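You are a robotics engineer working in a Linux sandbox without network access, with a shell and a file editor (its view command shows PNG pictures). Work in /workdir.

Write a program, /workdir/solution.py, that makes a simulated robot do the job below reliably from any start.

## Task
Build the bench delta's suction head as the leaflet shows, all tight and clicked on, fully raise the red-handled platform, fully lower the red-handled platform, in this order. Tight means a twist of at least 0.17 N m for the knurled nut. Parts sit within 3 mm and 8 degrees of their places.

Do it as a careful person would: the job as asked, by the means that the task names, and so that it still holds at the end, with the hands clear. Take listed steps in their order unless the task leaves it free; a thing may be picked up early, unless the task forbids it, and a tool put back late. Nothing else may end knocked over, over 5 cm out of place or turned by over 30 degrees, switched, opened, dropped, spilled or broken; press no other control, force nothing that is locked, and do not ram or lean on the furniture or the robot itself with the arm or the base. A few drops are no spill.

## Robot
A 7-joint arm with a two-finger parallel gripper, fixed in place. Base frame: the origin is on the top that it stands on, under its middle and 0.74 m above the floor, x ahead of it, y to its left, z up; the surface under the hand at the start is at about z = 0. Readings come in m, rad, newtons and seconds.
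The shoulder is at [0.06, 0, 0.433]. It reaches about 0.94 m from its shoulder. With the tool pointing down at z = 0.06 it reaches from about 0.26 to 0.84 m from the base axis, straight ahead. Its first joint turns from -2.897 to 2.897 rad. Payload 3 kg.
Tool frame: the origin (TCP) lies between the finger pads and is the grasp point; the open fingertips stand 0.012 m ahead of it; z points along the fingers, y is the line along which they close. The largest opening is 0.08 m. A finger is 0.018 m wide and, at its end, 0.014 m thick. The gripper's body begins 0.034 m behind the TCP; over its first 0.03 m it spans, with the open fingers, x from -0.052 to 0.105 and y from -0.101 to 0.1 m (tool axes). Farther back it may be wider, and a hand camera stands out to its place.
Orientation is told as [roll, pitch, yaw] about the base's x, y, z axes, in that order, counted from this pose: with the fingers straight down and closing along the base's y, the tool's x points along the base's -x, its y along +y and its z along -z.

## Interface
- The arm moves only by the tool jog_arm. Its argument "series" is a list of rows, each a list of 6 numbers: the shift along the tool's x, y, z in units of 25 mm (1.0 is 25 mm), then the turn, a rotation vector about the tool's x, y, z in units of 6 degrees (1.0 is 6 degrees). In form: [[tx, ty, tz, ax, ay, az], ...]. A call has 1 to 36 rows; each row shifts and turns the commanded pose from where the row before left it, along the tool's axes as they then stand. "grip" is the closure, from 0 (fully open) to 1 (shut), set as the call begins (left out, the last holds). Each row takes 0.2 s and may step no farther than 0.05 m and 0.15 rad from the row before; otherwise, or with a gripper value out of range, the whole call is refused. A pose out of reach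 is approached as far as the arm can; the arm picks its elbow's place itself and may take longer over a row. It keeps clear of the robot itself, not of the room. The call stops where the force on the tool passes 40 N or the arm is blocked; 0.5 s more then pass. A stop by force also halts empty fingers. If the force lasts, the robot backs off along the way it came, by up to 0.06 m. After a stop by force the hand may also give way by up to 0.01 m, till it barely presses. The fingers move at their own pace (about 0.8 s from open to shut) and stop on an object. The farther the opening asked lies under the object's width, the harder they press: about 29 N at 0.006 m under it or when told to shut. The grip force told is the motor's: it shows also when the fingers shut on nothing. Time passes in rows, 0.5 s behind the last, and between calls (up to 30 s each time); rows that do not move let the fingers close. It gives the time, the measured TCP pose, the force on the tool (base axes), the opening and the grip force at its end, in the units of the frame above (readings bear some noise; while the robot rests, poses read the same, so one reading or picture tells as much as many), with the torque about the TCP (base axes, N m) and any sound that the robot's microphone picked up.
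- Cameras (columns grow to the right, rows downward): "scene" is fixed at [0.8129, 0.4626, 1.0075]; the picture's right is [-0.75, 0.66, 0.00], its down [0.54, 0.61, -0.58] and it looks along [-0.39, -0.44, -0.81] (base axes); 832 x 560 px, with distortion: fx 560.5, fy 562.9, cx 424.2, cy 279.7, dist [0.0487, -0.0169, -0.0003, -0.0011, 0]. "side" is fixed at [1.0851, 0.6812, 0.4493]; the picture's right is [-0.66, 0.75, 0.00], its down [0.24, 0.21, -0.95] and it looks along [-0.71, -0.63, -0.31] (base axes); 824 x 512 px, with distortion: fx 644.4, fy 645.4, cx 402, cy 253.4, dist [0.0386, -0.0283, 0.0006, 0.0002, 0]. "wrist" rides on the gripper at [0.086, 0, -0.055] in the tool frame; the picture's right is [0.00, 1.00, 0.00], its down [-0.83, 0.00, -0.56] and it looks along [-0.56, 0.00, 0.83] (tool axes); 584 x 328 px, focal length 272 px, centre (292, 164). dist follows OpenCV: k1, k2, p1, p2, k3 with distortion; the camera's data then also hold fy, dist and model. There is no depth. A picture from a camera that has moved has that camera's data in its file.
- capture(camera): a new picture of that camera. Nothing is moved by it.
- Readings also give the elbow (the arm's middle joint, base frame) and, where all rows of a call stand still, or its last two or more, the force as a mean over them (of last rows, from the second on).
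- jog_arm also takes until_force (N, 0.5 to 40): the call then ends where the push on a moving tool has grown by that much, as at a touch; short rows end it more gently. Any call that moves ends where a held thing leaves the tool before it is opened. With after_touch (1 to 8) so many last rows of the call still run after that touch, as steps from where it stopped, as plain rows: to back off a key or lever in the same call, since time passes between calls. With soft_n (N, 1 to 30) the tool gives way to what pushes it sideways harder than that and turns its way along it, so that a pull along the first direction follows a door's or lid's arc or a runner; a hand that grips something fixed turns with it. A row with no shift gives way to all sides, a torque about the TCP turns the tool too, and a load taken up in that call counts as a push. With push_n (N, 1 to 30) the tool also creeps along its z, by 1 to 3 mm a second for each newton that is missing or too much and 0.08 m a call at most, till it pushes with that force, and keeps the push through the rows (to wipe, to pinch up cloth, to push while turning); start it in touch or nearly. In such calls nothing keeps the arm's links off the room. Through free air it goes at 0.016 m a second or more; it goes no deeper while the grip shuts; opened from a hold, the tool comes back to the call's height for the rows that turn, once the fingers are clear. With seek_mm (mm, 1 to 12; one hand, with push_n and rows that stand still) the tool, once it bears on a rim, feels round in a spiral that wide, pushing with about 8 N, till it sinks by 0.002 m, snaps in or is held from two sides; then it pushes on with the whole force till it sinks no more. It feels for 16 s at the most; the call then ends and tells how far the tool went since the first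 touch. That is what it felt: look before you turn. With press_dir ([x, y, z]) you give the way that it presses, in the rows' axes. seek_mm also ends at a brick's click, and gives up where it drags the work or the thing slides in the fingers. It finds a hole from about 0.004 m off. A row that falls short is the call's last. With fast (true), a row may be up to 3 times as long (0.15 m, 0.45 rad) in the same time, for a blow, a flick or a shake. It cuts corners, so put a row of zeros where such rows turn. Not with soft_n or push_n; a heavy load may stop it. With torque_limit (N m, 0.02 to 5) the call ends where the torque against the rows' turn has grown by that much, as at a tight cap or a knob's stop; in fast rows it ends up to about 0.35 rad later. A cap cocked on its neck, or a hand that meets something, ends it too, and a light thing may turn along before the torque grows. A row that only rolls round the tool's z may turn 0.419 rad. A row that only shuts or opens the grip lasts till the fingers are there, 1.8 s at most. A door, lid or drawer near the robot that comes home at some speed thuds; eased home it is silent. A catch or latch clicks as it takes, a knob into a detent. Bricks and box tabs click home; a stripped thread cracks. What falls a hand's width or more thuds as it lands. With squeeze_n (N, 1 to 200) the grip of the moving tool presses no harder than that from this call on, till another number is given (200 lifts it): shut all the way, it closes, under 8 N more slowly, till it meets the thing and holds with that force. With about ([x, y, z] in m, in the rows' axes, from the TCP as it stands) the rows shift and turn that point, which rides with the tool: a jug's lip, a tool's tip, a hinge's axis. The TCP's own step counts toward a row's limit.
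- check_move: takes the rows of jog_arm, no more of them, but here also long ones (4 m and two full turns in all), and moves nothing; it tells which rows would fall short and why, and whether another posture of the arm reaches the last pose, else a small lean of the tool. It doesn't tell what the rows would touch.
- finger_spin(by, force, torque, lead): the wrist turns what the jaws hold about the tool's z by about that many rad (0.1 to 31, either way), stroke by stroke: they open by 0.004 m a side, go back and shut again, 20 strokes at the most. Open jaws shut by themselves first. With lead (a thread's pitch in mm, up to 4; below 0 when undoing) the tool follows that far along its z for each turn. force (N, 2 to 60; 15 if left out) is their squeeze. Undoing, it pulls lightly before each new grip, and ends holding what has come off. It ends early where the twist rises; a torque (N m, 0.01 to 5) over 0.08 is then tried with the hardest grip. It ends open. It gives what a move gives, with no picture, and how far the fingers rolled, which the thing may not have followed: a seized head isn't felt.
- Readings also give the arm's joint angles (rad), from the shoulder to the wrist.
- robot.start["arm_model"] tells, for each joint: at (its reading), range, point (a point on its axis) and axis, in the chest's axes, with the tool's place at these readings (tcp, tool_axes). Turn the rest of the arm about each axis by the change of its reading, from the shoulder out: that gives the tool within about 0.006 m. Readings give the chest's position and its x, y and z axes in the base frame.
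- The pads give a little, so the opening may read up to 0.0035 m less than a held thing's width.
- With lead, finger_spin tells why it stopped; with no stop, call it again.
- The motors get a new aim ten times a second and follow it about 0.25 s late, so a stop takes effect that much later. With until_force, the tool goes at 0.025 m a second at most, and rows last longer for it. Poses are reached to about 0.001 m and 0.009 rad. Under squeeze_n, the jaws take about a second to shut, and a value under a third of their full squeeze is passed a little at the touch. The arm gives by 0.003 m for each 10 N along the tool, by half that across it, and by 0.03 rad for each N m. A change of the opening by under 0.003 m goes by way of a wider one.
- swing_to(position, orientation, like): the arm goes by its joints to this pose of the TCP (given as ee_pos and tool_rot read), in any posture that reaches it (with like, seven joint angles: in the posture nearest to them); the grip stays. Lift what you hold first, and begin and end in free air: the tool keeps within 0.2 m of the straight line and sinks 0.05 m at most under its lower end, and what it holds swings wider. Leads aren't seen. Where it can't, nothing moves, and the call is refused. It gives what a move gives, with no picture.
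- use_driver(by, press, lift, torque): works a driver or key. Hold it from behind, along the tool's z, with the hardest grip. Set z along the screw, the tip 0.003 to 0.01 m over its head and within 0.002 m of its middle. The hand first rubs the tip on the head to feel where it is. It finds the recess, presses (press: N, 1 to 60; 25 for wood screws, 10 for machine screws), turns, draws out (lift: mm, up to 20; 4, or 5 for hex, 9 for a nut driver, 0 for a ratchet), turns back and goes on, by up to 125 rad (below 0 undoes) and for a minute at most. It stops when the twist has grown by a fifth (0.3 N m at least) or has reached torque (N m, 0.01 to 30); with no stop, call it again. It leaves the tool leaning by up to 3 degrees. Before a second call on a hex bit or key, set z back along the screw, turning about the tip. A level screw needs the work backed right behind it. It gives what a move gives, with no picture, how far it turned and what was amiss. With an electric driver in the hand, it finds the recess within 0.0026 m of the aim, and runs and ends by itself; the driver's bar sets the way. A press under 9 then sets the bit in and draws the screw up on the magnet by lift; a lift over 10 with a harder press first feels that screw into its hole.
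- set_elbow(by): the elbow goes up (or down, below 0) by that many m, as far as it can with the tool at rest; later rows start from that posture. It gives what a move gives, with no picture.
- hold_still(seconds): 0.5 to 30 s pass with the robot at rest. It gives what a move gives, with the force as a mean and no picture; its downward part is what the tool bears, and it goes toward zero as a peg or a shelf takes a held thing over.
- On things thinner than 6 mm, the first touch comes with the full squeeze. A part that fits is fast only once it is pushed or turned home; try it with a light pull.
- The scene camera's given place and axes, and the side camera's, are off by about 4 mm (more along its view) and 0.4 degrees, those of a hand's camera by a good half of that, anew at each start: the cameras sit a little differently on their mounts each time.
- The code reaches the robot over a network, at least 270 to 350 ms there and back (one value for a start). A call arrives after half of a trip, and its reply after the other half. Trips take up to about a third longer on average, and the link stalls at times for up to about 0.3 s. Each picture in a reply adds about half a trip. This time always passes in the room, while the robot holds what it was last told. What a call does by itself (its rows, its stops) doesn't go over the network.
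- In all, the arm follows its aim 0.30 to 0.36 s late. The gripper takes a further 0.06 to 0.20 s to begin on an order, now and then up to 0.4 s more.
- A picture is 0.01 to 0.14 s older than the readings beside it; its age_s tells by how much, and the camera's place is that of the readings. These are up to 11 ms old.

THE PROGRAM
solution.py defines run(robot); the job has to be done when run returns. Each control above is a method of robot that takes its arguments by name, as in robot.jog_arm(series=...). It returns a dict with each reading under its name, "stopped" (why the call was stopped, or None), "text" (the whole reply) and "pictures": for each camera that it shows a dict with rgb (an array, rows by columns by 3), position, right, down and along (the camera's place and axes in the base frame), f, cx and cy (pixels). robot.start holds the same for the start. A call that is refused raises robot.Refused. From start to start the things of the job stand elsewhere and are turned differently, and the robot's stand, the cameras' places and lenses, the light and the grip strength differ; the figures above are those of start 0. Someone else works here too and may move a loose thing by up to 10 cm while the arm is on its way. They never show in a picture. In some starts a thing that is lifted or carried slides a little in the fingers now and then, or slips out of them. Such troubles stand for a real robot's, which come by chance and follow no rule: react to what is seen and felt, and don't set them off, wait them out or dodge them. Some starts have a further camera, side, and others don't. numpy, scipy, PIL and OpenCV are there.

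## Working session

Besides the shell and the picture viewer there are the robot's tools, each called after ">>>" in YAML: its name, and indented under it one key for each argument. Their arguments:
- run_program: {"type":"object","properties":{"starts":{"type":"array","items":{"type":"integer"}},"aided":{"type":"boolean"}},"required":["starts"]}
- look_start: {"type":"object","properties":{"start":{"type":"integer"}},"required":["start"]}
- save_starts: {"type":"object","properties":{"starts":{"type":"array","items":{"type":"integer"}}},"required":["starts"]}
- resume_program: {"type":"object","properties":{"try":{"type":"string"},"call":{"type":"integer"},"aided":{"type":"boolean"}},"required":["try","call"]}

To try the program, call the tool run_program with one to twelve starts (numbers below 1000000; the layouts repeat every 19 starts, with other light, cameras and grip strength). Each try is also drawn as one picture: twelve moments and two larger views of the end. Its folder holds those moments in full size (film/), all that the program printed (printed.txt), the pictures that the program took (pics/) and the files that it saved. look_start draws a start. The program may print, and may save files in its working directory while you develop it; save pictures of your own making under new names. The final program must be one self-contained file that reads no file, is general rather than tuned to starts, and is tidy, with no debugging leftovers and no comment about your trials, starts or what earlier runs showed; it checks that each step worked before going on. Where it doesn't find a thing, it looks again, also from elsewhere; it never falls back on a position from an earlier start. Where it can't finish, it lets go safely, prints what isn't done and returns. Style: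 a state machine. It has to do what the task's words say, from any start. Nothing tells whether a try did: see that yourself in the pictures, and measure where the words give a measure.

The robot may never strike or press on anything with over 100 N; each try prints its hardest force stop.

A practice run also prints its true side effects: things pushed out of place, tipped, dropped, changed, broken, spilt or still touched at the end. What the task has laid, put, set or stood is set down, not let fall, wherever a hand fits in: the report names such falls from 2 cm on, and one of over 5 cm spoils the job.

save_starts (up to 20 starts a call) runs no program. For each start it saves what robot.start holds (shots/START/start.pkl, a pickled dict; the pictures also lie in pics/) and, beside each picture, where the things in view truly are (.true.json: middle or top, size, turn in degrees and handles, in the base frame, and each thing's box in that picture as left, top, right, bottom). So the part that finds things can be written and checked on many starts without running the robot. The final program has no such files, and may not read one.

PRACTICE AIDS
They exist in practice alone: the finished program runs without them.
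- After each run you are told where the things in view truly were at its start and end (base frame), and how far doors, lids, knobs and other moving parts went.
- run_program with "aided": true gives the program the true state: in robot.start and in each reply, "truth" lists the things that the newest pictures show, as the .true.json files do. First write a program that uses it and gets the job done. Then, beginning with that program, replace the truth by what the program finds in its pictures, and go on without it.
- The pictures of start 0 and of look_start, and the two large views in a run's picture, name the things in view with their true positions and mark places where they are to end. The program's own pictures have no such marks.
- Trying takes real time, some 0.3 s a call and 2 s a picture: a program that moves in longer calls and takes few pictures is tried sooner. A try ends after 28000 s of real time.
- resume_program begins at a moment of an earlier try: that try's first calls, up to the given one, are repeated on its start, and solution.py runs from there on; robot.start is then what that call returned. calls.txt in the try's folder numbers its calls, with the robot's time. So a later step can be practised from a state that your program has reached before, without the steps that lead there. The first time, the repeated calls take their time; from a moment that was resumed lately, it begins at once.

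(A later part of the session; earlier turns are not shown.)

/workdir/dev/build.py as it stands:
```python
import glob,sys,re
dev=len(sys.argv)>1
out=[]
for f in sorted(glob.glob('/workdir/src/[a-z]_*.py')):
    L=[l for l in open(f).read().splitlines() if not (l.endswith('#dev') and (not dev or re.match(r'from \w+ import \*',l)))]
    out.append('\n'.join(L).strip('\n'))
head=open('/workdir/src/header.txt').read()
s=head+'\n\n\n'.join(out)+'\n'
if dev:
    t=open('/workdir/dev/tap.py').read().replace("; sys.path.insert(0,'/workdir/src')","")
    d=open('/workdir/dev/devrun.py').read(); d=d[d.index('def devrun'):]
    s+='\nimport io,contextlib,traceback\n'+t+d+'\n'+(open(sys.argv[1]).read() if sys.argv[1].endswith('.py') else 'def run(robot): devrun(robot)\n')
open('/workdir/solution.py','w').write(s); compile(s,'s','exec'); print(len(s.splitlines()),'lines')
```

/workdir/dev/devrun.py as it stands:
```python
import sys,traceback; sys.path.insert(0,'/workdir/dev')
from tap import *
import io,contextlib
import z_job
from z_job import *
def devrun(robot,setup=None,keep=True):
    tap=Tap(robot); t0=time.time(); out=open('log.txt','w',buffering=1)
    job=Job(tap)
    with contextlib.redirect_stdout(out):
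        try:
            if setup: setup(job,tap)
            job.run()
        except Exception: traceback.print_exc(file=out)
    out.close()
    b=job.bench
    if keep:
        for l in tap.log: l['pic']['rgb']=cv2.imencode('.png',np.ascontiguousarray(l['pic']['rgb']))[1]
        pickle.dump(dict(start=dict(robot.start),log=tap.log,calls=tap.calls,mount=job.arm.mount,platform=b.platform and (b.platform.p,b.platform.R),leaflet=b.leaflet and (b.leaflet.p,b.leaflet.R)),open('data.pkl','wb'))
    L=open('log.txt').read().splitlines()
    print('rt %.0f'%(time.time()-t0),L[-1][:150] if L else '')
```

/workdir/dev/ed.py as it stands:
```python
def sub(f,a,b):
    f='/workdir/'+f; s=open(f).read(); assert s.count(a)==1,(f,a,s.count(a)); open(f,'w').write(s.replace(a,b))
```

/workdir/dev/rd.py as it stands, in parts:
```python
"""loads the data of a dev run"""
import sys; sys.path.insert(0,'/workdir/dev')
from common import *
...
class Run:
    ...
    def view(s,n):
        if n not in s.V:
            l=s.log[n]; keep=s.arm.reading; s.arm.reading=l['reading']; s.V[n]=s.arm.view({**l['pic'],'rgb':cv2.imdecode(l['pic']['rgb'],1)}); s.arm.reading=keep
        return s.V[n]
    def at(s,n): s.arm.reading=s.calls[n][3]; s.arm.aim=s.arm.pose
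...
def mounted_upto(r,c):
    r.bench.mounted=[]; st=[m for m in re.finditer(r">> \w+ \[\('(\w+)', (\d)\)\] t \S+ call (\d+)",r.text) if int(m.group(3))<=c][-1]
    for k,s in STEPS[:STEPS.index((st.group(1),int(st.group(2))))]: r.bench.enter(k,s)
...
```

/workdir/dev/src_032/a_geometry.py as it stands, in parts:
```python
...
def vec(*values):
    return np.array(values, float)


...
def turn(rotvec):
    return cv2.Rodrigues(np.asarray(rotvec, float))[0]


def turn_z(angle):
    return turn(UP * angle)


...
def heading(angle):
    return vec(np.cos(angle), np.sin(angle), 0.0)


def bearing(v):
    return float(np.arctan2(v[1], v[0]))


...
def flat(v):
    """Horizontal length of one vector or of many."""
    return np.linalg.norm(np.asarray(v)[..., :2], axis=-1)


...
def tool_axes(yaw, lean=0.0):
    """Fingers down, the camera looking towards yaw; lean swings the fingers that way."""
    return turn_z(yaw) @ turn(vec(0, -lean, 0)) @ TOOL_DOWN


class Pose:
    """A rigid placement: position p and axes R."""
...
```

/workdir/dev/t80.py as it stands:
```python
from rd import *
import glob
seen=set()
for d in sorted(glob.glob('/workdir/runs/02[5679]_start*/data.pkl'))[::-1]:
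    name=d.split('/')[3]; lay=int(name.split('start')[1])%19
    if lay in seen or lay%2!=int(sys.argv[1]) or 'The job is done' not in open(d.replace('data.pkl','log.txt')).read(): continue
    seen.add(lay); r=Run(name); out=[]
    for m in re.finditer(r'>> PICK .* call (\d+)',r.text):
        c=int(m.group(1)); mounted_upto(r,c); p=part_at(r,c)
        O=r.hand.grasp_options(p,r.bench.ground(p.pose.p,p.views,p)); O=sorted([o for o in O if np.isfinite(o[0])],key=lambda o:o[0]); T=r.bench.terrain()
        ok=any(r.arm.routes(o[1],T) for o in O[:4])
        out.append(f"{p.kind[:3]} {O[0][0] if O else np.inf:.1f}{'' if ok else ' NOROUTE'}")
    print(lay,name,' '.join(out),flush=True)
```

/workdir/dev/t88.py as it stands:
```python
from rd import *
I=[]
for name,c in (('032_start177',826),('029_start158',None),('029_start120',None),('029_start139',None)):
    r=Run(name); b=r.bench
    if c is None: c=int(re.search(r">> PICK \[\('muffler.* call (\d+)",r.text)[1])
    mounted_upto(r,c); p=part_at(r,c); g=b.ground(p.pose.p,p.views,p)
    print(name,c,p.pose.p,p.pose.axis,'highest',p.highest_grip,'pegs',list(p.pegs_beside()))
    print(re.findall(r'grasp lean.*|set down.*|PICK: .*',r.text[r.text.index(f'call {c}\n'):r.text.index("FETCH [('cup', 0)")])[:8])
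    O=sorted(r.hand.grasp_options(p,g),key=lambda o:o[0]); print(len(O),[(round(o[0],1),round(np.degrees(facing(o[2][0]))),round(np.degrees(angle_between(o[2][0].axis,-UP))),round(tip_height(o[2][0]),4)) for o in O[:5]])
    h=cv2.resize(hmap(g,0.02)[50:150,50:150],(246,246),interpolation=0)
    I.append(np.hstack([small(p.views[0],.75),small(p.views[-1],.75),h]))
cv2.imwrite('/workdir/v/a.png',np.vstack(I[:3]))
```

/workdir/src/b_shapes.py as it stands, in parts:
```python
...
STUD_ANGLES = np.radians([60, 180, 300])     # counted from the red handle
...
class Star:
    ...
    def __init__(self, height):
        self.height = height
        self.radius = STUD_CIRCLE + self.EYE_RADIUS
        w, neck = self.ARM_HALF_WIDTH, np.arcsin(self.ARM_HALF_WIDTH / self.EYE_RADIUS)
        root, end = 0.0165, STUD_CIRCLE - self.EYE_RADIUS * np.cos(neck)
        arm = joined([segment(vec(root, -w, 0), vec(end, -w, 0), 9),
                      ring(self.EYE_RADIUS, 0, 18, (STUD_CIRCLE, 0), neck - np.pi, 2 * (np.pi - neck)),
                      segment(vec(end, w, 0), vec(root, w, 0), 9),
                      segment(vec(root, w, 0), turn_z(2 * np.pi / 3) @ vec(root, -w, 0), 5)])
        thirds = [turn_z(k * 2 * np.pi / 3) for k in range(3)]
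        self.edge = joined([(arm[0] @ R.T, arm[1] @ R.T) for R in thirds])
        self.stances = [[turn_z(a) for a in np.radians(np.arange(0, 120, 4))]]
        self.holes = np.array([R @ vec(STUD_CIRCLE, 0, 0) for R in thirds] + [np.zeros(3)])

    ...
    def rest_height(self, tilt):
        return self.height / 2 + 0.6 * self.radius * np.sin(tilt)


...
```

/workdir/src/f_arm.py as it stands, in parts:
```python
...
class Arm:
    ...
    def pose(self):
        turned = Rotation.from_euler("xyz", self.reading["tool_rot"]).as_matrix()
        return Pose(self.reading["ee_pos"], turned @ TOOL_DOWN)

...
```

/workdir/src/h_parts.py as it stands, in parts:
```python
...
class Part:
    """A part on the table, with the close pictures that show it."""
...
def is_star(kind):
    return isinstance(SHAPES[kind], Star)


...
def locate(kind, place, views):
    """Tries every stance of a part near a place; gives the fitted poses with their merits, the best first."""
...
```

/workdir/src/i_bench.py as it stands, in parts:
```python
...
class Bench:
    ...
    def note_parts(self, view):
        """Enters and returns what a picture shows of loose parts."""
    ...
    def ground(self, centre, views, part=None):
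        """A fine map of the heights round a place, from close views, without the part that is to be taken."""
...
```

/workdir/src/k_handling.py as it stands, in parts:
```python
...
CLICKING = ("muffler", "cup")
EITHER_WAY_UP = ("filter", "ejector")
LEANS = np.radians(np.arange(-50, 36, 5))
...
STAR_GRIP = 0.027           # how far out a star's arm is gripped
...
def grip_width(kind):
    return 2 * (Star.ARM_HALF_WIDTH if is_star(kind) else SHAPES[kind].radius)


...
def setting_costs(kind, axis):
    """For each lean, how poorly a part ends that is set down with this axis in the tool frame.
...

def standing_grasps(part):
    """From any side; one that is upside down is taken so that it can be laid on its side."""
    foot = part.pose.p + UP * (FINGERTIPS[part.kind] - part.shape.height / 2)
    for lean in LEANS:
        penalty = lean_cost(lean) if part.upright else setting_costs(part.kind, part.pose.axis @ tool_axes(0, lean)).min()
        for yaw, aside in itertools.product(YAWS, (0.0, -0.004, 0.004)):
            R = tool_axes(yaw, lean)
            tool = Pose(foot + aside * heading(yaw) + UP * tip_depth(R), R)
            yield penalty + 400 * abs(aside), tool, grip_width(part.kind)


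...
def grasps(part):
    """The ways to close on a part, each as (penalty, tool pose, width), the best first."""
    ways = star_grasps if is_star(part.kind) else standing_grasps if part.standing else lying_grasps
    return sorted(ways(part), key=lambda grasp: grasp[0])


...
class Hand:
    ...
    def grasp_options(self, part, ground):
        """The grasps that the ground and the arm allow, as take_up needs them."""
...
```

```bash
cd /workdir; cat > /tmp/e2.py <<'EOF'
import sys; sys.path.insert(0,'/workdir/dev')
from ed import sub
sub('src/b_shapes.py','''        self.stances = [[turn_z(a) for a in np.radians(np.arange(0, 120, 4))]]
''','''        self.stances = [[turn_z(a) for a in np.radians(np.arange(0, 120, 4))],      # flat, and on two of its arms
                        [turn_z(a) @ turn(vec(0, -np.pi / 2, 0)) for a in np.radians(np.arange(0, 180, 5))]]
''')
sub('src/b_shapes.py','return self.height / 2 + 0.6 * self.radius * np.sin(tilt)','return self.height / 2 * abs(np.cos(tilt)) + 0.6 * self.radius * np.sin(tilt)')
sub('src/k_handling.py','EITHER_WAY_UP = ("filter", "ejector")','EITHER_WAY_UP = ("gasket", "manifold", "filter", "ejector")')
sub('src/k_handling.py','''def standing_grasps(part):''','''def edge_grasps(part):
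    """A star that stands on two of its arms is taken by the third, so that it can be laid flat."""
    third = max((part.pose.R @ heading(arm) for arm in STUD_ANGLES - STUD_ANGLES[0]), key=lambda way: way[2])
    for side, lean in itertools.product((0, np.pi), LEANS):
        R = tool_axes(bearing(part.pose.axis) + side, lean)
        tool = Pose(part.pose.p + (STAR_GRIP + 0.002) * third - 0.006 * R[:, 2], R)
        yield setting_costs(part.kind, part.pose.axis @ R).min(), tool, grip_width(part.kind)


def standing_grasps(part):''')
sub('src/k_handling.py','''    ways = star_grasps if is_star(part.kind) else standing_grasps if part.standing else lying_grasps
''','''    if is_star(part.kind):
        ways = star_grasps if part.pose.tilt < 1.0 else edge_grasps
    else:
        ways = standing_grasps if part.standing else lying_grasps
''')
EOF
python /tmp/e2.py; cd dev; cat > t89.py <<'EOF'
from rd import *
r=Run('032_start156'); b=r.bench; mounted_upto(r,100)
for ns,place in (((78,),vec(.3091,-.3358,.027)),((108,),vec(.34,-.365,.012)),((108,78),vec(.33,-.36,.03)),((148,108,78),vec(.33,-.36,.04))):
    V=[r.view(n) for n in ns]; S=[s for s in b.note_parts(V[0]) if s[1]=='manifold']; print(S)
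    if S: place=S[0][2]
    f=locate('manifold',place,V); print(ns,[(round(m,2),p.p,round(np.degrees(p.tilt))) for m,p in f[:2]])
p=Part('manifold',f[0][1],V); r.at(148)
O=sorted(r.hand.grasp_options(p,b.ground(p.pose.p,V,p)),key=lambda o:o[0]); print([(round(o[0],1),o[2][0].p,o[2][0].axis) for o in O[:4]])
EOF
python t89.py; python t88.py | grep -v "^\['"
```

```text
[(1.3777910254321635, 'manifold', array([ 0.3536, -0.3549,  0.012 ]))]
(78,) [(0.76, array([ 0.3363, -0.357 ,  0.0433]), 89), (0.39, array([ 0.319 , -0.3616,  0.0563]), 90)]
[(0.39008227695916603, 'manifold', array([ 0.3416, -0.3635,  0.012 ]))]
(108,) [(0.75, array([ 0.3344, -0.3573,  0.0422]), 90), (0.75, array([ 0.3344, -0.3573,  0.0421]), 90)]
[(0.39008227695916603, 'manifold', array([ 0.3416, -0.3635,  0.012 ]))]
(108, 78) [(0.59, array([ 0.3351, -0.3574,  0.0402]), 90), (0.58, array([ 0.3348, -0.3573,  0.0422]), 90)]
[(0.48723522652358087, 'manifold', array([ 0.3355, -0.365 ,  0.012 ]))]
(148, 108, 78) [(0.63, array([ 0.334 , -0.357 ,  0.0451]), 90), (0.6, array([ 0.3341, -0.3576,  0.0417]), 90)]
[(0.7, array([ 0.3364, -0.3607,  0.078 ]), array([-0.4425,  0.6253, -0.6428]))]
032_start177 826 [0.2339 0.1962 0.0077] [-0.0121  0.9992  0.0373] highest <bound method Part.highest_grip of <h_parts.Part object at 0x7f90d2201160>> pegs []
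17 [(5.8, -179, 0, 0.0087), (5.8, -179, 20, 0.0087), (5.8, -179, 10, 0.0087), (5.9, -179, 10, 0.0087), (6.0, -179, 30, 0.0087)]
029_start158 456 [0.2335 0.1962 0.0079] [-0.0143  0.997   0.0762] highest <bound method Part.highest_grip of <h_parts.Part object at 0x7f90d24939d0>> pegs []
17 [(5.8, -179, 0, 0.0086), (5.9, -179, 20, 0.0086), (5.9, -179, 10, 0.0086), (5.9, -179, 10, 0.0086), (6.0, -179, 30, 0.0086)]
029_start120 426 [0.2334 0.1962 0.0085] [ 0.0205 -0.9939 -0.1087] highest <bound method Part.highest_grip of <h_parts.Part object at 0x7f90d2493b10>> pegs []
17 [(5.8, -179, 0, 0.0088), (5.9, -179, 20, 0.0088), (5.9, -179, 10, 0.0088), (5.9, -179, 10, 0.0088), (6.0, -179, 30, 0.0088)]
029_start139 422 [0.2334 0.1964 0.0078] [ 0.0196 -0.9966 -0.0797] highest <bound method Part.highest_grip of <h_parts.Part object at 0x7f90d24c29e0>> pegs []
17 [(5.8, -179, 0, 0.0084), (5.9, -179, 20, 0.0084), (5.9, -179, 10, 0.0084), (5.9, -179, 10, 0.0084), (6.0, -179, 30, 0.0084)]
```

```bash
cd /workdir; ls; wc -l src/*.py; diff -rq src dev/src_032
```

```text
dev
pics
runs
shots
solution.py
src
start0
v
    98 src/a_geometry.py
   178 src/b_shapes.py
   258 src/c_vision.py
    93 src/d_kinematics.py
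    75 src/e_terrain.py
   276 src/f_arm.py
    64 src/g_finding.py
   204 src/h_parts.py
   169 src/i_bench.py
   151 src/j_looking.py
   445 src/k_handling.py
   236 src/z_job.py
  2247 total
Files src/b_shapes.py and dev/src_032/b_shapes.py differ
Files src/f_arm.py and dev/src_032/f_arm.py differ
Files src/h_parts.py and dev/src_032/h_parts.py differ
Files src/i_bench.py and dev/src_032/i_bench.py differ
Files src/j_looking.py and dev/src_032/j_looking.py differ
Files src/k_handling.py and dev/src_032/k_handling.py differ
```

```bash
cd /workdir/dev; (timeout 500 python t80.py 0 > /tmp/t80_0.txt 2>&1 &) ; timeout 500 python t80.py 1 > /tmp/t80_1.txt 2>&1; sleep 20; tail -15 /tmp/t80_0.txt | cut -c1-250; tail -15 /tmp/t80_1.txt | cut -c1-250; grep -c -i -E "inf|NOROUTE" /tmp/t80_0.txt /tmp/t80_1.txt
```

```text
6 029_start158 gas 1.6 man 0.2 eje 0.2 eje 0.3 fil 0.7 fil 0.3 fil 0.4 nut 0.2 nut 2.5 nut 0.3 nut 5.6 nut 1.4 nut 0.3 muf 5.8 muf 5.1 muf 1.3 muf 0.3 cup 2.4 cup 2.4 cup 0.3
14 029_start147 gas 1.4 man 0.2 eje 0.3 fil 0.4 fil 0.7 fil 2.1 fil 0.3 nut 2.3 nut 1.5 nut 0.2 nut 0.2 nut 0.2 muf 0.3 cup 0.4 cup 0.4 cup 0.5
12 029_start145 gas 0.6 man 0.7 eje 0.6 fil 0.2 fil 3.0 fil 2.0 nut 0.2 nut 4.4 nut 1.5 nut 1.6 nut 2.2 muf 0.4 cup 0.5 cup 5.6 cup 0.2
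10 029_start143 gas 0.2 man 0.4 eje 0.3 fil 0.6 fil 0.4 fil 0.6 nut 0.2 nut 0.2 nut 0.2 nut 0.7 muf 0.7 cup 0.6 cup 0.8 cup 0.3
8 029_start141 gas 0.3 man 0.1 eje 1.7 fil 0.7 fil 0.4 fil 0.2 fil 0.4 nut 0.3 nut 0.2 nut 0.3 nut 1.4 muf 0.5 cup 0.2 cup 0.3 cup 0.2
4 027_start137 gas 0.4 man 0.3 eje 0.2 fil 0.4 fil 1.3 fil 2.4 nut 0.2 nut 0.4 nut 0.3 nut 0.2 muf 0.2 cup 2.9 cup 0.3 cup 0.3
2 027_start135 gas 0.1 man 0.2 eje 0.3 fil 1.3 fil 0.4 fil 1.7 fil 0.3 fil 3.0 nut 0.3 nut 0.3 nut 0.9 nut 3.0 muf 0.2 cup 0.3 cup 0.3 cup 0.5
0 027_start133 gas 0.1 man 0.2 eje 0.3 fil 0.6 fil 0.3 fil 0.2 fil 0.3 nut 0.4 nut 2.5 nut 0.2 nut 0.2 muf 0.2 cup 0.2 cup 0.3 cup 0.3
1 029_start153 gas 0.9 man 0.7 eje 0.4 fil 0.6 fil 0.5 fil 0.2 nut 0.2 nut 0.2 nut 0.3 nut 0.2 muf 1.8 cup 1.1 cup 0.3 cup 0.3
13 029_start146 gas 0.7 man 0.2 eje 0.8 eje 2.6 fil 0.3 fil 0.2 fil 0.2 nut 0.3 nut 0.3 nut 2.4 nut 0.7 muf 0.2 cup 0.3 cup 0.3 cup 0.2
11 029_start144 gas 0.2 man 0.2 eje 0.6 fil 0.4 fil 0.3 fil 2.1 nut 0.9 nut 0.3 nut 0.2 nut 0.6 nut 0.3 muf 0.2 cup 0.6 cup 0.2 cup 5.5
7 027_start140 gas 0.1 man 0.3 eje 0.3 fil 0.3 fil 1.7 fil 0.3 fil 2.2 nut 1.6 nut 0.2 nut 0.2 nut 0.3 nut 0.9 muf 0.5 cup 0.3 cup 0.7 cup 0.3
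5 027_start138 gas 0.3 man 0.4 eje 0.7 fil 1.2 fil 0.3 fil 1.6 fil 1.1 fil 0.4 nut 0.2 nut 0.6 nut 0.2 nut 0.4 muf 0.3 cup 0.3 cup 1.1 cup 0.4 cup 0.5
3 027_start136 gas 0.4 man 0.1 eje 0.6 fil 0.7 fil 0.2 fil 0.2 nut 1.4 nut 0.2 nut 0.4 nut 0.4 muf 0.6 cup 0.3 cup 0.2 cup 0.3
17 026_start131 gas 0.3 man 0.3 eje 0.7 fil 0.6 fil 0.7 fil 0.3 nut 0.2 nut 0.2 nut 0.6 nut 0.3 nut 0.2 muf 0.2 cup 0.3 cup 0.7 cup 0.2
15 026_start129 gas 0.4 man 0.2 eje 0.3 fil 0.2 fil 3.8 fil 2.0 nut 0.6 nut 0.2 nut 0.2 nut 0.2 muf 0.3 cup 1.2 cup 0.3 cup 2.4
9 026_start123 gas 0.4 man 0.3 eje 0.3 fil 0.3 fil 0.4 fil 1.8 nut 1.0 nut 2.0 nut 3.3 nut 1.9 muf 0.3 cup 1.3 cup 1.1 cup 3.0
/tmp/t80_0.txt:0
/tmp/t80_1.txt:0
```

```bash
cd /workdir; python dev/build.py; wc solution.py; sed -n 1,720p solution.py
```

```text
2235 lines
  2235  12700 106857 solution.py
"""Builds the bench delta's suction head, then raises and lowers its platform.

Everything is found by fitting the kit's shapes to the edges in the wrist camera's pictures.
Each part is examined, picked up, put on its stud by feel and checked; one that is not
upright is first stood up on the bare table. The state machine is the class Job at the end.
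"""

import copy
import enum
import itertools

import cv2
import numpy as np
from scipy.spatial.transform import Rotation

# ------------------------------------------------------------------ geometry

UP = np.array([0.0, 0.0, 1.0])
TOOL_DOWN = np.diag([-1.0, 1.0, -1.0])


def vec(*values):
    return np.array(values, float)


def unit(v):
    return v / np.maximum(np.linalg.norm(v, axis=-1, keepdims=True), 1e-12)


def turn(rotvec):
    return cv2.Rodrigues(np.asarray(rotvec, float))[0]


def turn_z(angle):
    return turn(UP * angle)


def rotvec_of(matrix):
    return Rotation.from_matrix(matrix).as_rotvec()


def heading(angle):
    return vec(np.cos(angle), np.sin(angle), 0.0)


def bearing(v):
    return float(np.arctan2(v[1], v[0]))


def wrap(angle, period=2 * np.pi):
    return (angle + period / 2) % period - period / 2


def flat(v):
    """Horizontal length of one vector or of many."""
    return np.linalg.norm(np.asarray(v)[..., :2], axis=-1)


def angle_between(a, b):
    return float(np.arccos(np.clip(unit(a) @ unit(b), -1, 1)))


def turn_onto(a, b):
    """The shortest rotation that takes direction a to direction b."""
    axis = np.cross(a, b)
    if np.linalg.norm(axis) < 1e-9:
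        axis = np.cross(a, vec(0.6, 0.8, 0.0) if abs(a[2]) > 0.5 else UP)
    return turn(unit(axis) * angle_between(a, b))


def tool_axes(yaw, lean=0.0):
    """Fingers down, the camera looking towards yaw; lean swings the fingers that way."""
    return turn_z(yaw) @ turn(vec(0, -lean, 0)) @ TOOL_DOWN


class Pose:
    """A rigid placement: position p and axes R."""

    def __init__(self, p, R=None):
        self.p = np.array(p, float)
        self.R = np.eye(3) if R is None else np.array(R, float)

    def __matmul__(self, other):
        return Pose(self.p + self.R @ other.p, self.R @ other.R)

    def inverse(self):
        return Pose(-self.R.T @ self.p, self.R.T)

    def world(self, points):
        return points @ self.R.T + self.p

    def local(self, points):
        return (points - self.p) @ self.R

    def shifted(self, shift):
        return Pose(self.p + shift, self.R)

    @property
    def axis(self):
        return self.R[:, 2]

    @property
    def tilt(self):
        return angle_between(self.axis, UP)


# ------------------------------------------------------- shapes of the kit

STUD_CIRCLE = 0.052
STUD_RADIUS = 0.0038
STUD_LENGTH = 0.058
STUD_ANGLES = np.radians([60, 180, 300])     # counted from the red handle
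PLATFORM_HEIGHT = 0.138
PLATFORM_APOTHEM = 0.0605
HOLE_RADIUS = 0.0045
MAT_HEIGHT = 0.008
END_OVER_END = Pose(np.zeros(3), np.diag([1, -1, -1]))


def ring(radius, z, count, centre=(0.0, 0.0), start=0.0, span=2 * np.pi):
    """Points of a level circle and their tangents."""
    a = start + (np.arange(count) + 0.5) * span / count
    zero = np.zeros(count)
    points = np.column_stack([centre[0] + radius * np.cos(a), centre[1] + radius * np.sin(a), zero + z])
    return points, np.column_stack([-np.sin(a), np.cos(a), zero])


def segment(a, b, count):
    s = (np.arange(count)[:, None] + 0.5) / count
    return a + s * (b - a), np.tile(unit(b - a), (count, 1))


def flanks(radii, levels, eye, count, centre=(0.0, 0.0)):
    """The outline edges of an upright cone or cylinder as seen from eye."""
    middle = vec(*centre, 0.0)
    at_eye = radii[0] + (radii[1] - radii[0]) * (eye[2] - levels[0]) / (levels[1] - levels[0])
    if abs(at_eye) >= flat(eye - middle):
        return []
    spread = np.arccos(at_eye / flat(eye - middle))
    sides = [heading(bearing(eye - middle) + side * spread) for side in (-1, 1)]
    return [segment(*(middle + r * side + UP * z for r, z in zip(radii, levels)), count) for side in sides]


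def joined(pieces):
    return tuple(np.concatenate(column) for column in zip(*pieces))


class Lathe:
    """A turned part, given in mm. Its frame lies at half height, with z towards the end that goes on top."""

    BASES = (0.0, MAT_HEIGHT / 2, MAT_HEIGHT)

    def __init__(self, profile, rims, bores):
        profile = np.array(profile) / 1000
        self.height = profile[-1, 1]
        self.radii, self.levels = profile[:, 0], profile[:, 1] - self.height / 2
        self.radius = self.radii.max()
        self.rims = joined([ring(self.radii[i], self.levels[i], int(8 + 2400 * self.radii[i])) for i in rims])
        self.bores = [(end, ring(r / 1000, end * self.height / 2, 36)) for end, r in zip((-1, 1), bores) if r]
        self.stances = [[np.eye(3), END_OVER_END.R]] + [      # standing, leaning and lying
            [turn(heading(a) * np.radians(tilt)) for a in np.radians(np.arange(0, 360, step))]
            for tilt, step in ((35, 20), (86, 10))]

    def outline(self, eye):
        pieces = [self.rims] + [bore for end, bore in self.bores if end * unit(eye)[2] > 0.35]
        for i in np.flatnonzero(np.diff(self.levels) > 0.003):
            levels = self.levels[i:i + 2]
            pieces += flanks(self.radii[i:i + 2], levels, eye, int(700 * np.ptp(levels)) + 2)
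        points, tangents = joined(pieces)
        steps = vec(0.0006, 0.0015, 0.003, 0.005, 0.008, 0.012, 0.017, 0.023)[:, None, None]
        sight = points + steps * unit(eye - points)
        wall = np.interp(sight[..., 2], self.levels, self.radii, left=0, right=0)
        seen = ~(flat(sight) < wall - 0.0002).any(axis=0)
        return points[seen], tangents[seen]

    def hull(self):
        return np.concatenate([ring(r, z, 16)[0] for r, z in zip(self.radii, self.levels)])

    def pieces(self):
        """Convex pieces that make up the shape."""
        return [self.hull()]

    def rest_height(self, tilt):
        """Height of the middle over a level surface that the part touches."""
        return float(np.max(self.radii * np.sin(tilt) - self.levels * np.cos(tilt)))


def tube(radius, height, bore):
    profile = [(radius - 0.5, 0), (radius, 0.4), (radius, height - 0.4), (radius - 0.5, height)]
    return Lathe(profile, (1, 2), (bore, bore))


class Star:
    """A three-armed plate. Its frame lies at half height, with x along one arm."""

    ARM_HALF_WIDTH = 0.010
    EYE_RADIUS = 0.0118
    BASES = (0.0, MAT_HEIGHT, 0.014, 0.02)

    def __init__(self, height):
        self.height = height
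        self.radius = STUD_CIRCLE + self.EYE_RADIUS
        w, neck = self.ARM_HALF_WIDTH, np.arcsin(self.ARM_HALF_WIDTH / self.EYE_RADIUS)
        root, end = 0.0165, STUD_CIRCLE - self.EYE_RADIUS * np.cos(neck)
        arm = joined([segment(vec(root, -w, 0), vec(end, -w, 0), 9),
                      ring(self.EYE_RADIUS, 0, 18, (STUD_CIRCLE, 0), neck - np.pi, 2 * (np.pi - neck)),
                      segment(vec(end, w, 0), vec(root, w, 0), 9),
                      segment(vec(root, w, 0), turn_z(2 * np.pi / 3) @ vec(root, -w, 0), 5)])
        thirds = [turn_z(k * 2 * np.pi / 3) for k in range(3)]
        self.edge = joined([(arm[0] @ R.T, arm[1] @ R.T) for R in thirds])
        self.stances = [[turn_z(a) for a in np.radians(np.arange(0, 120, 4))],      # flat, and on two of its arms
                        [turn_z(a) @ turn(vec(0, -np.pi / 2, 0)) for a in np.radians(np.arange(0, 180, 5))]]
        self.holes = np.array([R @ vec(STUD_CIRCLE, 0, 0) for R in thirds] + [np.zeros(3)])

    def outline(self, eye):
        points, tangents = self.edge
        facing = np.sum(np.cross(tangents, UP) * unit(eye - points), axis=1) > 0.1
        near = np.sign(eye[2]) * self.height / 2
        return joined([(points + UP * near, tangents), (points[facing] - UP * near, tangents[facing])]
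                      + [ring(HOLE_RADIUS, near, 12, hole[:2]) for hole in self.holes])

    def hull(self):
        return np.concatenate([self.edge[0] + UP * side * self.height / 2 for side in (-1, 1)])

    def pieces(self):
        return [np.vstack([ring(self.EYE_RADIUS, z, 12, centre)[0] for centre in ((0, 0), hole[:2])
                           for z in (-self.height / 2, self.height / 2)]) for hole in self.holes[:3]]

    def rest_height(self, tilt):
        return self.height / 2 * abs(np.cos(tilt)) + 0.6 * self.radius * np.sin(tilt)


class Platform:
    """The delta's platform. Its frame lies in the middle of its top, with x towards the handle."""

    studs = np.array([STUD_CIRCLE * heading(a) for a in STUD_ANGLES] + [np.zeros(3)])

    def __init__(self):
        self.covered = np.zeros(4)      # how far up each stud is hidden by parts

    def outline(self, eye):
        pieces = []
        for k in range(6):
            middle = PLATFORM_APOTHEM * heading(np.radians(30 + 60 * k))
            along = 0.026 * heading(np.radians(120 + 60 * k))
            pieces.append(segment(middle - along, middle + along, 18))
        for stud, covered in zip(self.studs, self.covered):
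            low, high = covered + 0.003, STUD_LENGTH - 0.003
            if high > low:
                pieces += flanks([STUD_RADIUS] * 2, (low, high), eye, int(250 * (high - low)) + 2, stud[:2])
                away = bearing(stud - eye)
                pieces.append(ring(STUD_RADIUS - 0.001, STUD_LENGTH, 5, stud[:2], away - 1, 2))
        return joined(pieces)


class Leaflet:
    """The leaning board. Its frame lies in the middle of its foot, with x towards the reader."""

    WIDTH, LENGTH, LEAN, BASE = 0.42, 0.297, np.radians(30), 0.2

    def face(self, across, along):
        """Points of the board, by shares of its half width and of its length."""
        across, along = np.broadcast_arrays(across, along)
        return np.stack([-along * self.LENGTH * np.sin(self.LEAN), across * self.WIDTH / 2,
                         0.005 + along * self.LENGTH * np.cos(self.LEAN)], axis=-1).reshape(-1, 3)

    def outline(self, eye):
        corners = self.face(vec(-1, 1, 1, -1), vec(0, 0, 1, 1))
        return joined([segment(corners[k - 1], corners[k], 24) for k in range(4)])


SHAPES = {
    "gasket": Star(0.005),
    "manifold": Star(0.012),
    "ejector": tube(13.2, 14, 4.3),
    "filter": tube(8.65, 14, 4.3),
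    "nut": Lathe([(8, 0), (8, 3), (11.4, 3.1), (11.4, 12.5), (10.9, 12.9)], (0, 2, 3), (4.1, 4.1)),
    "muffler": tube(7.8, 21.4, 0),
    "cup": Lathe([(7.7, 0), (7.7, 9), (13.2, 13.2), (10, 16.5), (14, 19.8), (10, 23), (14.75, 28.3)],
                 (0, 2, 4, 6), (4.2, 0)),
    "pedestal": tube(14, 12, 2.5),
}


# -------------------------------------------------------------------- vision

CAMERA_IN_TOOL = vec(0.086, 0.0, -0.055)
CAMERA_LOOK = vec(-0.562, 0.0, 0.827)


def box_corners(x, y, z):
    return np.array([[a, b, c] for a in x for b in y for c in z], float)


def finger_corners(gap, side):
    """Corners of a fingertip and of the shank behind it, in the tool frame."""
    g = gap / 2
    tip = box_corners((-0.0095, 0.0095), (g - 0.0005, g + 0.0145), (-0.013, 0.0125))
    shank = np.vstack([box_corners((-0.010, 0.010), (g + 0.004, g + 0.018), (-0.010,)),
                       box_corners((-0.012, 0.012), (g + 0.008, g + 0.030), (-0.036,))])
    return tip * vec(1, side, 1), shank * vec(1, side, 1)


def tones(rgb):
    """Brightness, blue over red, and green over both, on a log scale."""
    return np.log(rgb + 8) @ np.array([[1 / 3, -1, -0.5], [1 / 3, 0, 1], [1 / 3, 1, -0.5]], np.float32)


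def colour_cast(rgb):
    """The tones of grey in a picture that shows much of the room."""
    tone = tones(cv2.GaussianBlur(rgb, (0, 0), 1.2)).reshape(-1, 3)
    grey = np.abs(tone[:, 1] - np.percentile(tone[:, 1], 20)) < 0.1
    return np.median(tone[grey], axis=0) * vec(0, 1, 1)


def is_table(tone):
    return (np.abs(tone[..., 1] - 0.44) < 0.22) & (np.abs(tone[..., 2]) < 0.08)


def coloured(kind, tone):
    """Where the tones are those of this kind of part."""
    light, blue, green = np.moveaxis(tone, -1, 0)
    grey = (np.abs(blue) < 0.2) & (np.abs(green) < 0.08)
    return {"gasket": (blue < -0.6) & (np.abs(green) < 0.13),
            "manifold": (blue > 0.2) & (green > 0.14),
            "ejector": (blue > 0.33) & (green < -0.045) | (blue > 0.7) & (green < 0.05),
            "filter": (blue < -0.35) & (green > 0.13),
            "nut": grey & (light > -0.6),
            "cup": grey & (light < -0.6),
            "grey": grey}.get(kind, grey & (light > 0))


class View:
    """One picture with its camera. Wrist pictures share one mount correction (shift, turn, zoom).

    Less cast, its tones are zero for a grey that is as bright as the table.
    """

    def __init__(self, picture, mount=None, tool=None, gap=0.0, cast=None):
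        self.rgb = np.asarray(picture["rgb"], np.float32)
        self.cast = colour_cast(self.rgb) if cast is None else cast
        tone = tones(self.rgb[::4, ::4]) - self.cast
        table = is_table(tone)
        self.cast = self.cast + vec(np.median(tone[table if table.sum() > 50 else ...][..., 0]), 0, 0)
        self.size = np.array(self.rgb.shape[1::-1])
        u, _, v = np.linalg.svd(np.column_stack([picture[k] for k in ("right", "down", "along")]))
        self.given = Pose(picture["position"], u @ v)
        self.focal = vec(picture["f"], picture.get("fy") or picture["f"])
        self.centre = vec(picture["cx"], picture["cy"]) - 0.5
        dist = picture.get("dist")
        self.dist = np.zeros(5) if dist is None else np.array(dist, float)
        self.mount = np.zeros(7) if mount is None else mount
        self.tool = tool
        self.clear = np.zeros(self.rgb.shape[:2], np.uint8)
        self.clear[3:-3, 3:-3] = 1
        if tool is not None:
            self.clear = self.clear_of([tool.world(piece) for side in (-1, 1) for piece in finger_corners(gap, side)])
        self.fields = {}

    def camera(self, mount=None):
        mount = self.mount if mount is None else mount
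        return self.given @ Pose(mount[:3], turn(mount[3:6]))

    @property
    def eye(self):
        return self.camera().p

    def project(self, points, mount=None):
        mount = self.mount if mount is None else mount
        q = self.camera(mount).local(points)
        xy = np.clip(q[..., :2] / np.maximum(q[..., 2:], 1e-4), -50, 50)
        if self.dist.any():
            k1, k2, p1, p2, k3 = self.dist
            x, y = xy[..., 0], xy[..., 1]
            r2 = np.minimum(x * x + y * y, 1.6)
            radial = 1 + r2 * (k1 + r2 * (k2 + r2 * k3))
            xy = np.stack([x * radial + 2 * p1 * x * y + p2 * (r2 + 2 * x * x),
                           y * radial + 2 * p2 * x * y + p1 * (r2 + 2 * y * y)], axis=-1)
        return xy * self.focal * (1 + mount[6]) + self.centre

    def on_level(self, pixels, z):
        """Where the rays through these pixels meet the height z."""
        xy = (np.asarray(pixels, float) - self.centre) / (self.focal * (1 + self.mount[6]))
< truncated lines 386-413 >
...= np.clip(np.round(pixels).astype(int), 0, self.size - 1)
        return image[index[..., 1], index[..., 0]]

    def shows(self, pixels):
        return self.pick(self.clear, pixels) > 0

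    def colours(self, pixels):
        grid = pixels.reshape(-1, pixels.shape[-2], 2).astype(np.float32)
        values = cv2.remap(self.rgb, grid, None, cv2.INTER_LINEAR, borderMode=cv2.BORDER_REPLICATE)
        return values.reshape(pixels.shape[:-1] + (3,))

    def tones_at(self, points):
        """The tones that the picture has at a grid of points, and which of them it shows."""
        pixels = self.project(points)
        return tones(self.colours(pixels)) - self.cast, self.shows(pixels)

    def field(self, blur):
        """Edge directions as doubled-angle vectors, about unit length on a clear edge."""
        if not self.fields:
            tone = np.log(cv2.GaussianBlur(self.rgb, (0, 0), 0.7) + 25)
            gx = cv2.Scharr(tone, cv2.CV_32F, 1, 0) / 32
            gy = cv2.Scharr(tone, cv2.CV_32F, 0, 1) / 32
            xx, yy, xy = (gx * gx).mean(axis=2), (gy * gy).mean(axis=2), (gx * gy).mean(axis=2)
            self.fields[0] = (np.dstack([xx - yy, 2 * xy]) / (xx + yy + 0.025 ** 2)[..., None]
                              * self.clear[..., None])
        if blur not in self.fields:
            self.fields[blur] = cv2.GaussianBlur(self.fields[0], (0, 0), blur)
        return self.fields[blur]

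    def trace(self, shape, pose):
        """The shape's visible edges: points in its own frame, their pixels and the normals there."""
        points, tangents = shape.outline(pose.local(self.eye))
        pixels = self.project(pose.world(points))
        along = unit(self.project(pose.world(points + 1e-4 * tangents)) - pixels)
        return points, pixels, along[:, ::-1] * vec(-1, 1)

    def agreement(self, pixels, normals, blur=0):
        """How well the picture's edges run along these points, from -1 to 1 for each."""
        doubled = np.stack([normals[..., 0] ** 2 - normals[..., 1] ** 2,
                            2 * normals[..., 0] * normals[..., 1]], axis=-1)
        return np.sum(self.pick(self.field(blur), pixels) * doubled, axis=-1)

    def edges_near(self, pixels, normals, window):
        """Offsets along the normals to the best edge within the window, and a weight for each."""
        s = np.arange(-window - 1.5, window + 1.51, 0.25)
        line = pixels[:, None] + s[:, None] * normals[:, None]
        aside = (normals[:, ::-1] * vec(-1, 1))[:, None]
        profile = (self.colours(line - aside) + self.colours(line) + self.colours(line + aside)) / 3
        slope = np.linalg.norm(profile[:, 6:] - profile[:, :-6], axis=2)
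        s = s[3:-3]
        peak = np.zeros_like(slope, bool)
        peak[:, 1:-1] = (slope[:, 1:-1] >= slope[:, :-2]) & (slope[:, 1:-1] >= slope[:, 2:])
        level = profile.mean(axis=(1, 2))[:, None] + 25
        merit = peak * np.sqrt(slope / level) * np.exp(-0.5 * (s / window) ** 2)
        best = merit.argmax(axis=1)
        height = slope[np.arange(len(best)), best][:, None]
        crest = np.clip(slope - 0.65 * height, 0, None) * (np.abs(s - s[best][:, None]) < 1.3)
        offsets = (crest * s).sum(axis=1) / (crest.sum(axis=1) + 1e-9)
        contrast = (height / level)[:, 0] * (merit.max(axis=1) > 0)
        found = pixels + offsets[:, None] * normals
        weights = (contrast ** 2 / (contrast ** 2 + 0.1 ** 2) * self.shows(pixels) * self.shows(found)
                   * (self.agreement(found, normals) > 0))
        return offsets, weights


def support(shape, pose, views):
    """The share of the shape's edges that the pictures bear out, and the share that is in view."""
    hits, shown = [], []
    for view in views:
        _, pixels, normals = view.trace(shape, pose)
        offsets, weights = view.edges_near(pixels, normals, 1.5)
        found = pixels + offsets[:, None] * normals
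        hits.append(np.clip(view.agreement(found, normals) * 1.5, 0, 1) * np.exp(-(offsets / 1.2) ** 2)
                    * (weights > 0))
        shown.append(view.shows(pixels))
    hits, shown = np.concatenate(hits), np.concatenate(shown)
    return hits.sum() / max(shown.sum(), 0.4 * len(shown)), shown.mean()


def fit(shape, start, views, spread, windows, axes=np.eye(3), mount_spread=None):
    """Moves a pose till the shape's edges lie on those of the pictures.

    spread tells how far it may be off in shift and turn along axes. With mount_spread the
    wrist camera's mount correction is fitted as well, in place.
    """
    mount = views[0].mount
    spread = np.concatenate([spread, np.zeros(7) if mount_spread is None else mount_spread])
    free = np.flatnonzero(spread > 0)
    x = np.concatenate([np.zeros(6), mount])

    def placed(x):
        return Pose(start.p + axes @ x[:3], turn(axes @ x[3:6]) @ start.R)

    for window in windows:
        traces = []
        for view in views:
            points, pixels, normals = view.trace(shape, placed(x))
            offsets, weights = view.edges_near(pixels, normals, window)
            traces.append((points, pixels + offsets[:, None] * normals, normals, weights))
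        weights = np.concatenate([trace[3] for trace in traces])

        def misses(x):
            pose, trial = placed(x), None if mount_spread is None else x[6:]
            return np.concatenate([np.sum((view.project(pose.world(points), trial) - found) * normals, axis=1)
                                   for view, (points, found, normals, _) in zip(views, traces)])

        miss = misses(x)
        slopes = np.column_stack([(misses(x + 1e-3 * spread * (np.arange(13) == i)) - miss) / 1e-3
                                  for i in free])
        now, step = x[free] / spread[free], np.zeros(len(free))
        for softness in (0.6, 0.4, 0.25, 0.25):
            w = weights / (1 + ((miss + slopes @ step) / (softness * window)) ** 2)
            step = -np.linalg.solve(slopes.T @ (slopes * w[:, None]) + np.eye(len(free)),
                                    slopes.T @ (w * miss) + now)
        x[free] += step * spread[free]
        if mount_spread is not None:
            mount[:] = x[6:]
    return placed(x)


def slide(shape, pose, view, reach, blur=1.0):
    """The best level shift of the pose within reach, as (score, pose)."""
    _, pixels, normals = view.trace(shape, pose)
    scale = view.scale(pose.p)
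    stride = max(1.0, 1.5 * blur)
    s = np.arange(-np.ceil(reach * scale / stride), np.ceil(reach * scale / stride) + 1) * stride
    shifts = np.stack(np.meshgrid(s, s), axis=-1).reshape(-1, 1, 2)
    scores = view.agreement(pixels + shifts, normals, blur).mean(axis=1)
    best = scores.argmax()
    return scores[best], Pose(view.on_level(view.project(pose.p) + shifts[best, 0], pose.p[2]), pose.R)


# ---------------------------------------------------------------- kinematics


def dots(a, b):
    return np.sum(a * b, axis=-1)


def spun(v, axis, angle):
    """Vectors turned about a unit axis; all arguments may be stacks."""
    c, s = np.cos(angle)[..., None], np.sin(angle)[..., None]
    return v * c + np.cross(axis, v) * s + axis * dots(axis, v)[..., None] * (1 - c)


def angle_about(axis, a, b):
    """The turn about a unit axis that takes the direction of a to that of b."""
    return np.arctan2(dots(axis, np.cross(a, b)), dots(a, b) - dots(axis, a) * dots(axis, b))


def triad(a, b):
    normal = unit(np.cross(a, b))
    return np.stack([a, normal, np.cross(a, normal)], axis=-1)


class Kinematics:
    """The arm's joints as robot.start describes them. All methods work on many postures at once."""

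    def __init__(self, start):
        model = start["arm_model"]
        chest = Pose(start["chest position"], np.array(start["chest axes"]).T)
        self.at = np.array(model["at"])
        self.low, self.high = np.array(model["range"]).T
        self.points = chest.world(np.array(model["point"]))
        self.axes = unit(np.array(model["axis"]) @ chest.R.T)
        self.skews = np.cross(np.eye(3), self.axes[:, None])
        self.tool = chest @ Pose(model["tcp"], np.array(model["tool_axes"]).T)
        self.shoulder = self.points[0]

    def chain(self, q):
        """Tool positions, tool axes, and a point and the axis of every joint."""
        n = len(q)
        R, p = np.tile(np.eye(3), (n, 1, 1)), np.zeros((n, 3))
        points, axes = np.empty((n, 7, 3)), np.empty((n, 7, 3))
        for i, K in enumerate(self.skews):
            a = (q[:, i] - self.at[i])[:, None, None]
            points[:, i], axes[:, i] = R @ self.points[i] + p, R @ self.axes[i]
            R = R @ (np.eye(3) + np.sin(a) * K + (1 - np.cos(a)) * (K @ K))
            p = points[:, i] - R @ self.points[i]
        return R @ self.tool.p + p, R @ self.tool.R, points, axes

    def pose(self, q):
        p, R, _, _ = self.chain(np.array([q]))
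        return Pose(p[0], R[0])

    def room(self, q):
        """How far each joint is from its nearer limit."""
        return np.minimum(q - self.low, self.high - q)

    def postures(self, goal):
        """The joint angles that reach a pose, for many angles of the last joint and four branches.

        The same row holds the same branch for every pose; it is NaN where the arm can't reach.
        """
        a, shoulder, elbow, wrist = self.axes, self.shoulder, self.points[3], self.points[4]
        rolls = np.arange(self.low[6], self.high[6], 0.06)
        t7 = np.repeat(rolls, 4) - self.at[6]
        swivel, mirror = np.tile([1, 1, -1, -1], len(rolls)), np.tile([1, -1, 1, -1], len(rolls))
        move = goal @ self.tool.inverse()
        arm = move.world(self.points[6] + spun(wrist - self.points[6], a[6], -t7)) - shoulder
        hinge = spun(a[5], a[6], -t7) @ move.R.T
        upper, lower = shoulder - elbow, wrist - elbow
        with np.errstate(invalid="ignore", divide="ignore"):
            inner = np.arccos((upper @ upper + lower @ lower - dots(arm, arm))
                              / (2 * np.linalg.norm(upper) * np.linalg.norm(lower)))
            t4 = angle_about(a[3], lower, upper) - inner
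            chord, forearm = unit(spun(lower, a[3], t4) - upper), spun(a[4], a[3], t4)
            across = unit(np.cross(hinge, arm))
            toward = np.cross(across, hinge)
            share = dots(chord, forearm) / dots(toward, unit(arm))
            aimed = toward * share[:, None] + across * (swivel * np.sqrt(1 - share ** 2))[:, None]
        R = triad(unit(arm), aimed) @ triad(chord, forearm).transpose(0, 2, 1)
        pointing = R @ a[2]
        pitch = unit(np.cross(a[0], pointing)) * mirror[:, None]
        t1 = angle_about(a[0], a[1], pitch)
        t2 = angle_about(pitch, spun(a[2], a[0], t1), pointing)
        t3 = angle_about(pointing, pitch, R @ a[1])
        t5 = angle_about(aimed, (R @ spun(a[5], a[3], t4)[..., None])[..., 0], hinge)
        t6 = angle_about(hinge, aimed, spun(a[4], a[6], -t7) @ move.R.T)
        middle = (self.low + self.high) / 2
        q = middle + wrap(np.column_stack([t1, t2, t3, t4, t5, t6, t7]) + self.at - middle)
        q[~(self.room(q) > 0).all(axis=1)] = np.nan
        return q


# ------------------------------------------------------------------ clearance

HAND_FITTINGS = ((-0.04, -0.048), (-0.054, -0.048), (-0.054, -0.07), (-0.054, -0.092),      # x and z of their edges
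                 (0.05, -0.08), (0.074, -0.064), (0.086, -0.057), (0.098, -0.051), (0.111, -0.072))


def box_points(x, y, z, spacing):
    """A grid of points that fills a box."""
    sides = [np.linspace(low, high, int(np.ceil((high - low) / spacing - 1e-6)) + 1) for low, high in (x, y, z)]
    return np.stack(np.meshgrid(*sides), axis=-1).reshape(-1, 3)


def finger_points(gap, spacing=0.0046):
    g = gap / 2
    one = np.vstack([box_points((-0.009, 0.009), (g, g + 0.014), (-0.010, 0.012), spacing),
                     box_points((-0.011, 0.011), (g + 0.006, g + 0.022), (-0.022, -0.022), spacing)])
    return np.vstack([one, one * vec(1, -1, 1)])


def body_points(spacing):
    return np.vstack([box_points((-0.022, 0.022), (-0.101, 0.101), (-0.034, -0.034), spacing),
                      box_points((-0.028, 0.028), (-0.101, 0.101), (-0.065, -0.065), 2 * spacing),
                      box_points((-0.032, 0.032), (-0.101, 0.101), (-0.1, -0.1), 2 * spacing),
                      ring(0.05, -0.14, 12)[0], ring(0.05, -0.2, 12)[0]]
                     + [box_points((x, x), (-0.018, 0.018), (z, z), spacing) for x, z in HAND_FITTINGS])


BODY_FINE, BODY_COARSE = body_points(0.012), body_points(0.026)


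class Terrain:
    """How high things stand within a square of the table, on a grid."""

    def __init__(self, centre, half, cell):
        self.corner, self.cell = centre[:2] - half, cell
        self.height = np.zeros((int(2 * half / cell),) * 2, np.float32)
        self.grown = {}

    def grid(self, z=0.0):
        steps = np.arange(len(self.height)) * self.cell
        x, y = np.meshgrid(self.corner[0] + steps, self.corner[1] + steps)
        return np.dstack([x, y, np.full_like(x, z)])

    def cells(self, points):
        return np.round((points[..., :2] - self.corner) / self.cell).astype(np.int32)

    def at(self, layer, points):
        index = np.clip(self.cells(points), 0, len(self.height) - 1)
        return layer[index[..., 1], index[..., 0]]

    def footprint(self, points):
        layer = np.zeros(self.height.shape, np.uint8)
        return cv2.fillConvexPoly(layer, cv2.convexHull(self.cells(points)), 1) > 0

    def add(self, points):
        """Enters something that fills the outline of these points, up to the highest of them."""
        np.maximum(self.height, points[:, 2].max(), out=self.height, where=self.footprint(points))

    def clearance(self, points, margin):
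        """How far each point is over all that stands within the margin round it."""
        if margin not in self.grown:
            self.grown[margin] = cv2.dilate(self.height, disc(margin / self.cell))
        return points[..., 2] - self.at(self.grown[margin], points)

    def lack(self, tool, gaps, margin=0.002):
        """How much higher the hand must be to stay clear of everything, at each of these openings."""
        fingers = min(self.clearance(tool.world(finger_points(gap)), margin).min() for gap in gaps)
        body = self.clearance(tool.world(BODY_FINE), 2 * margin + 0.002).min()
        return float(max(0.0, 0.001 - fingers, 0.002 - body))


def disc(radius):
    return cv2.getStructuringElement(cv2.MORPH_ELLIPSE, (2 * int(round(radius)) + 1,) * 2)


# ----------------------------------------------------------------------- arm

WRIST_CAMERA = Pose([0.0856, 0.0, -0.0541], [[0, -0.827, -0.562], [1, 0, 0], [0, -0.562, 0.827]])
STILL = [0.0] * 6
POST = vec(-0.16, 0.165, 0.0)       # it rises from the robot's own stand
LINK_MARGINS = ((0.024, np.inf), (0.04, 1.5), (0.056, 0.7))     # and their prices: in straight moves the wrist wanders


class Trouble(Exception):
    """A step did not go as planned."""
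```

```bash
cd /workdir; python dev/build.py dev; python -c "import ast;ast.parse(open('solution.py').read())"; cp -r src dev/src_033
```

```text
2294 lines
```

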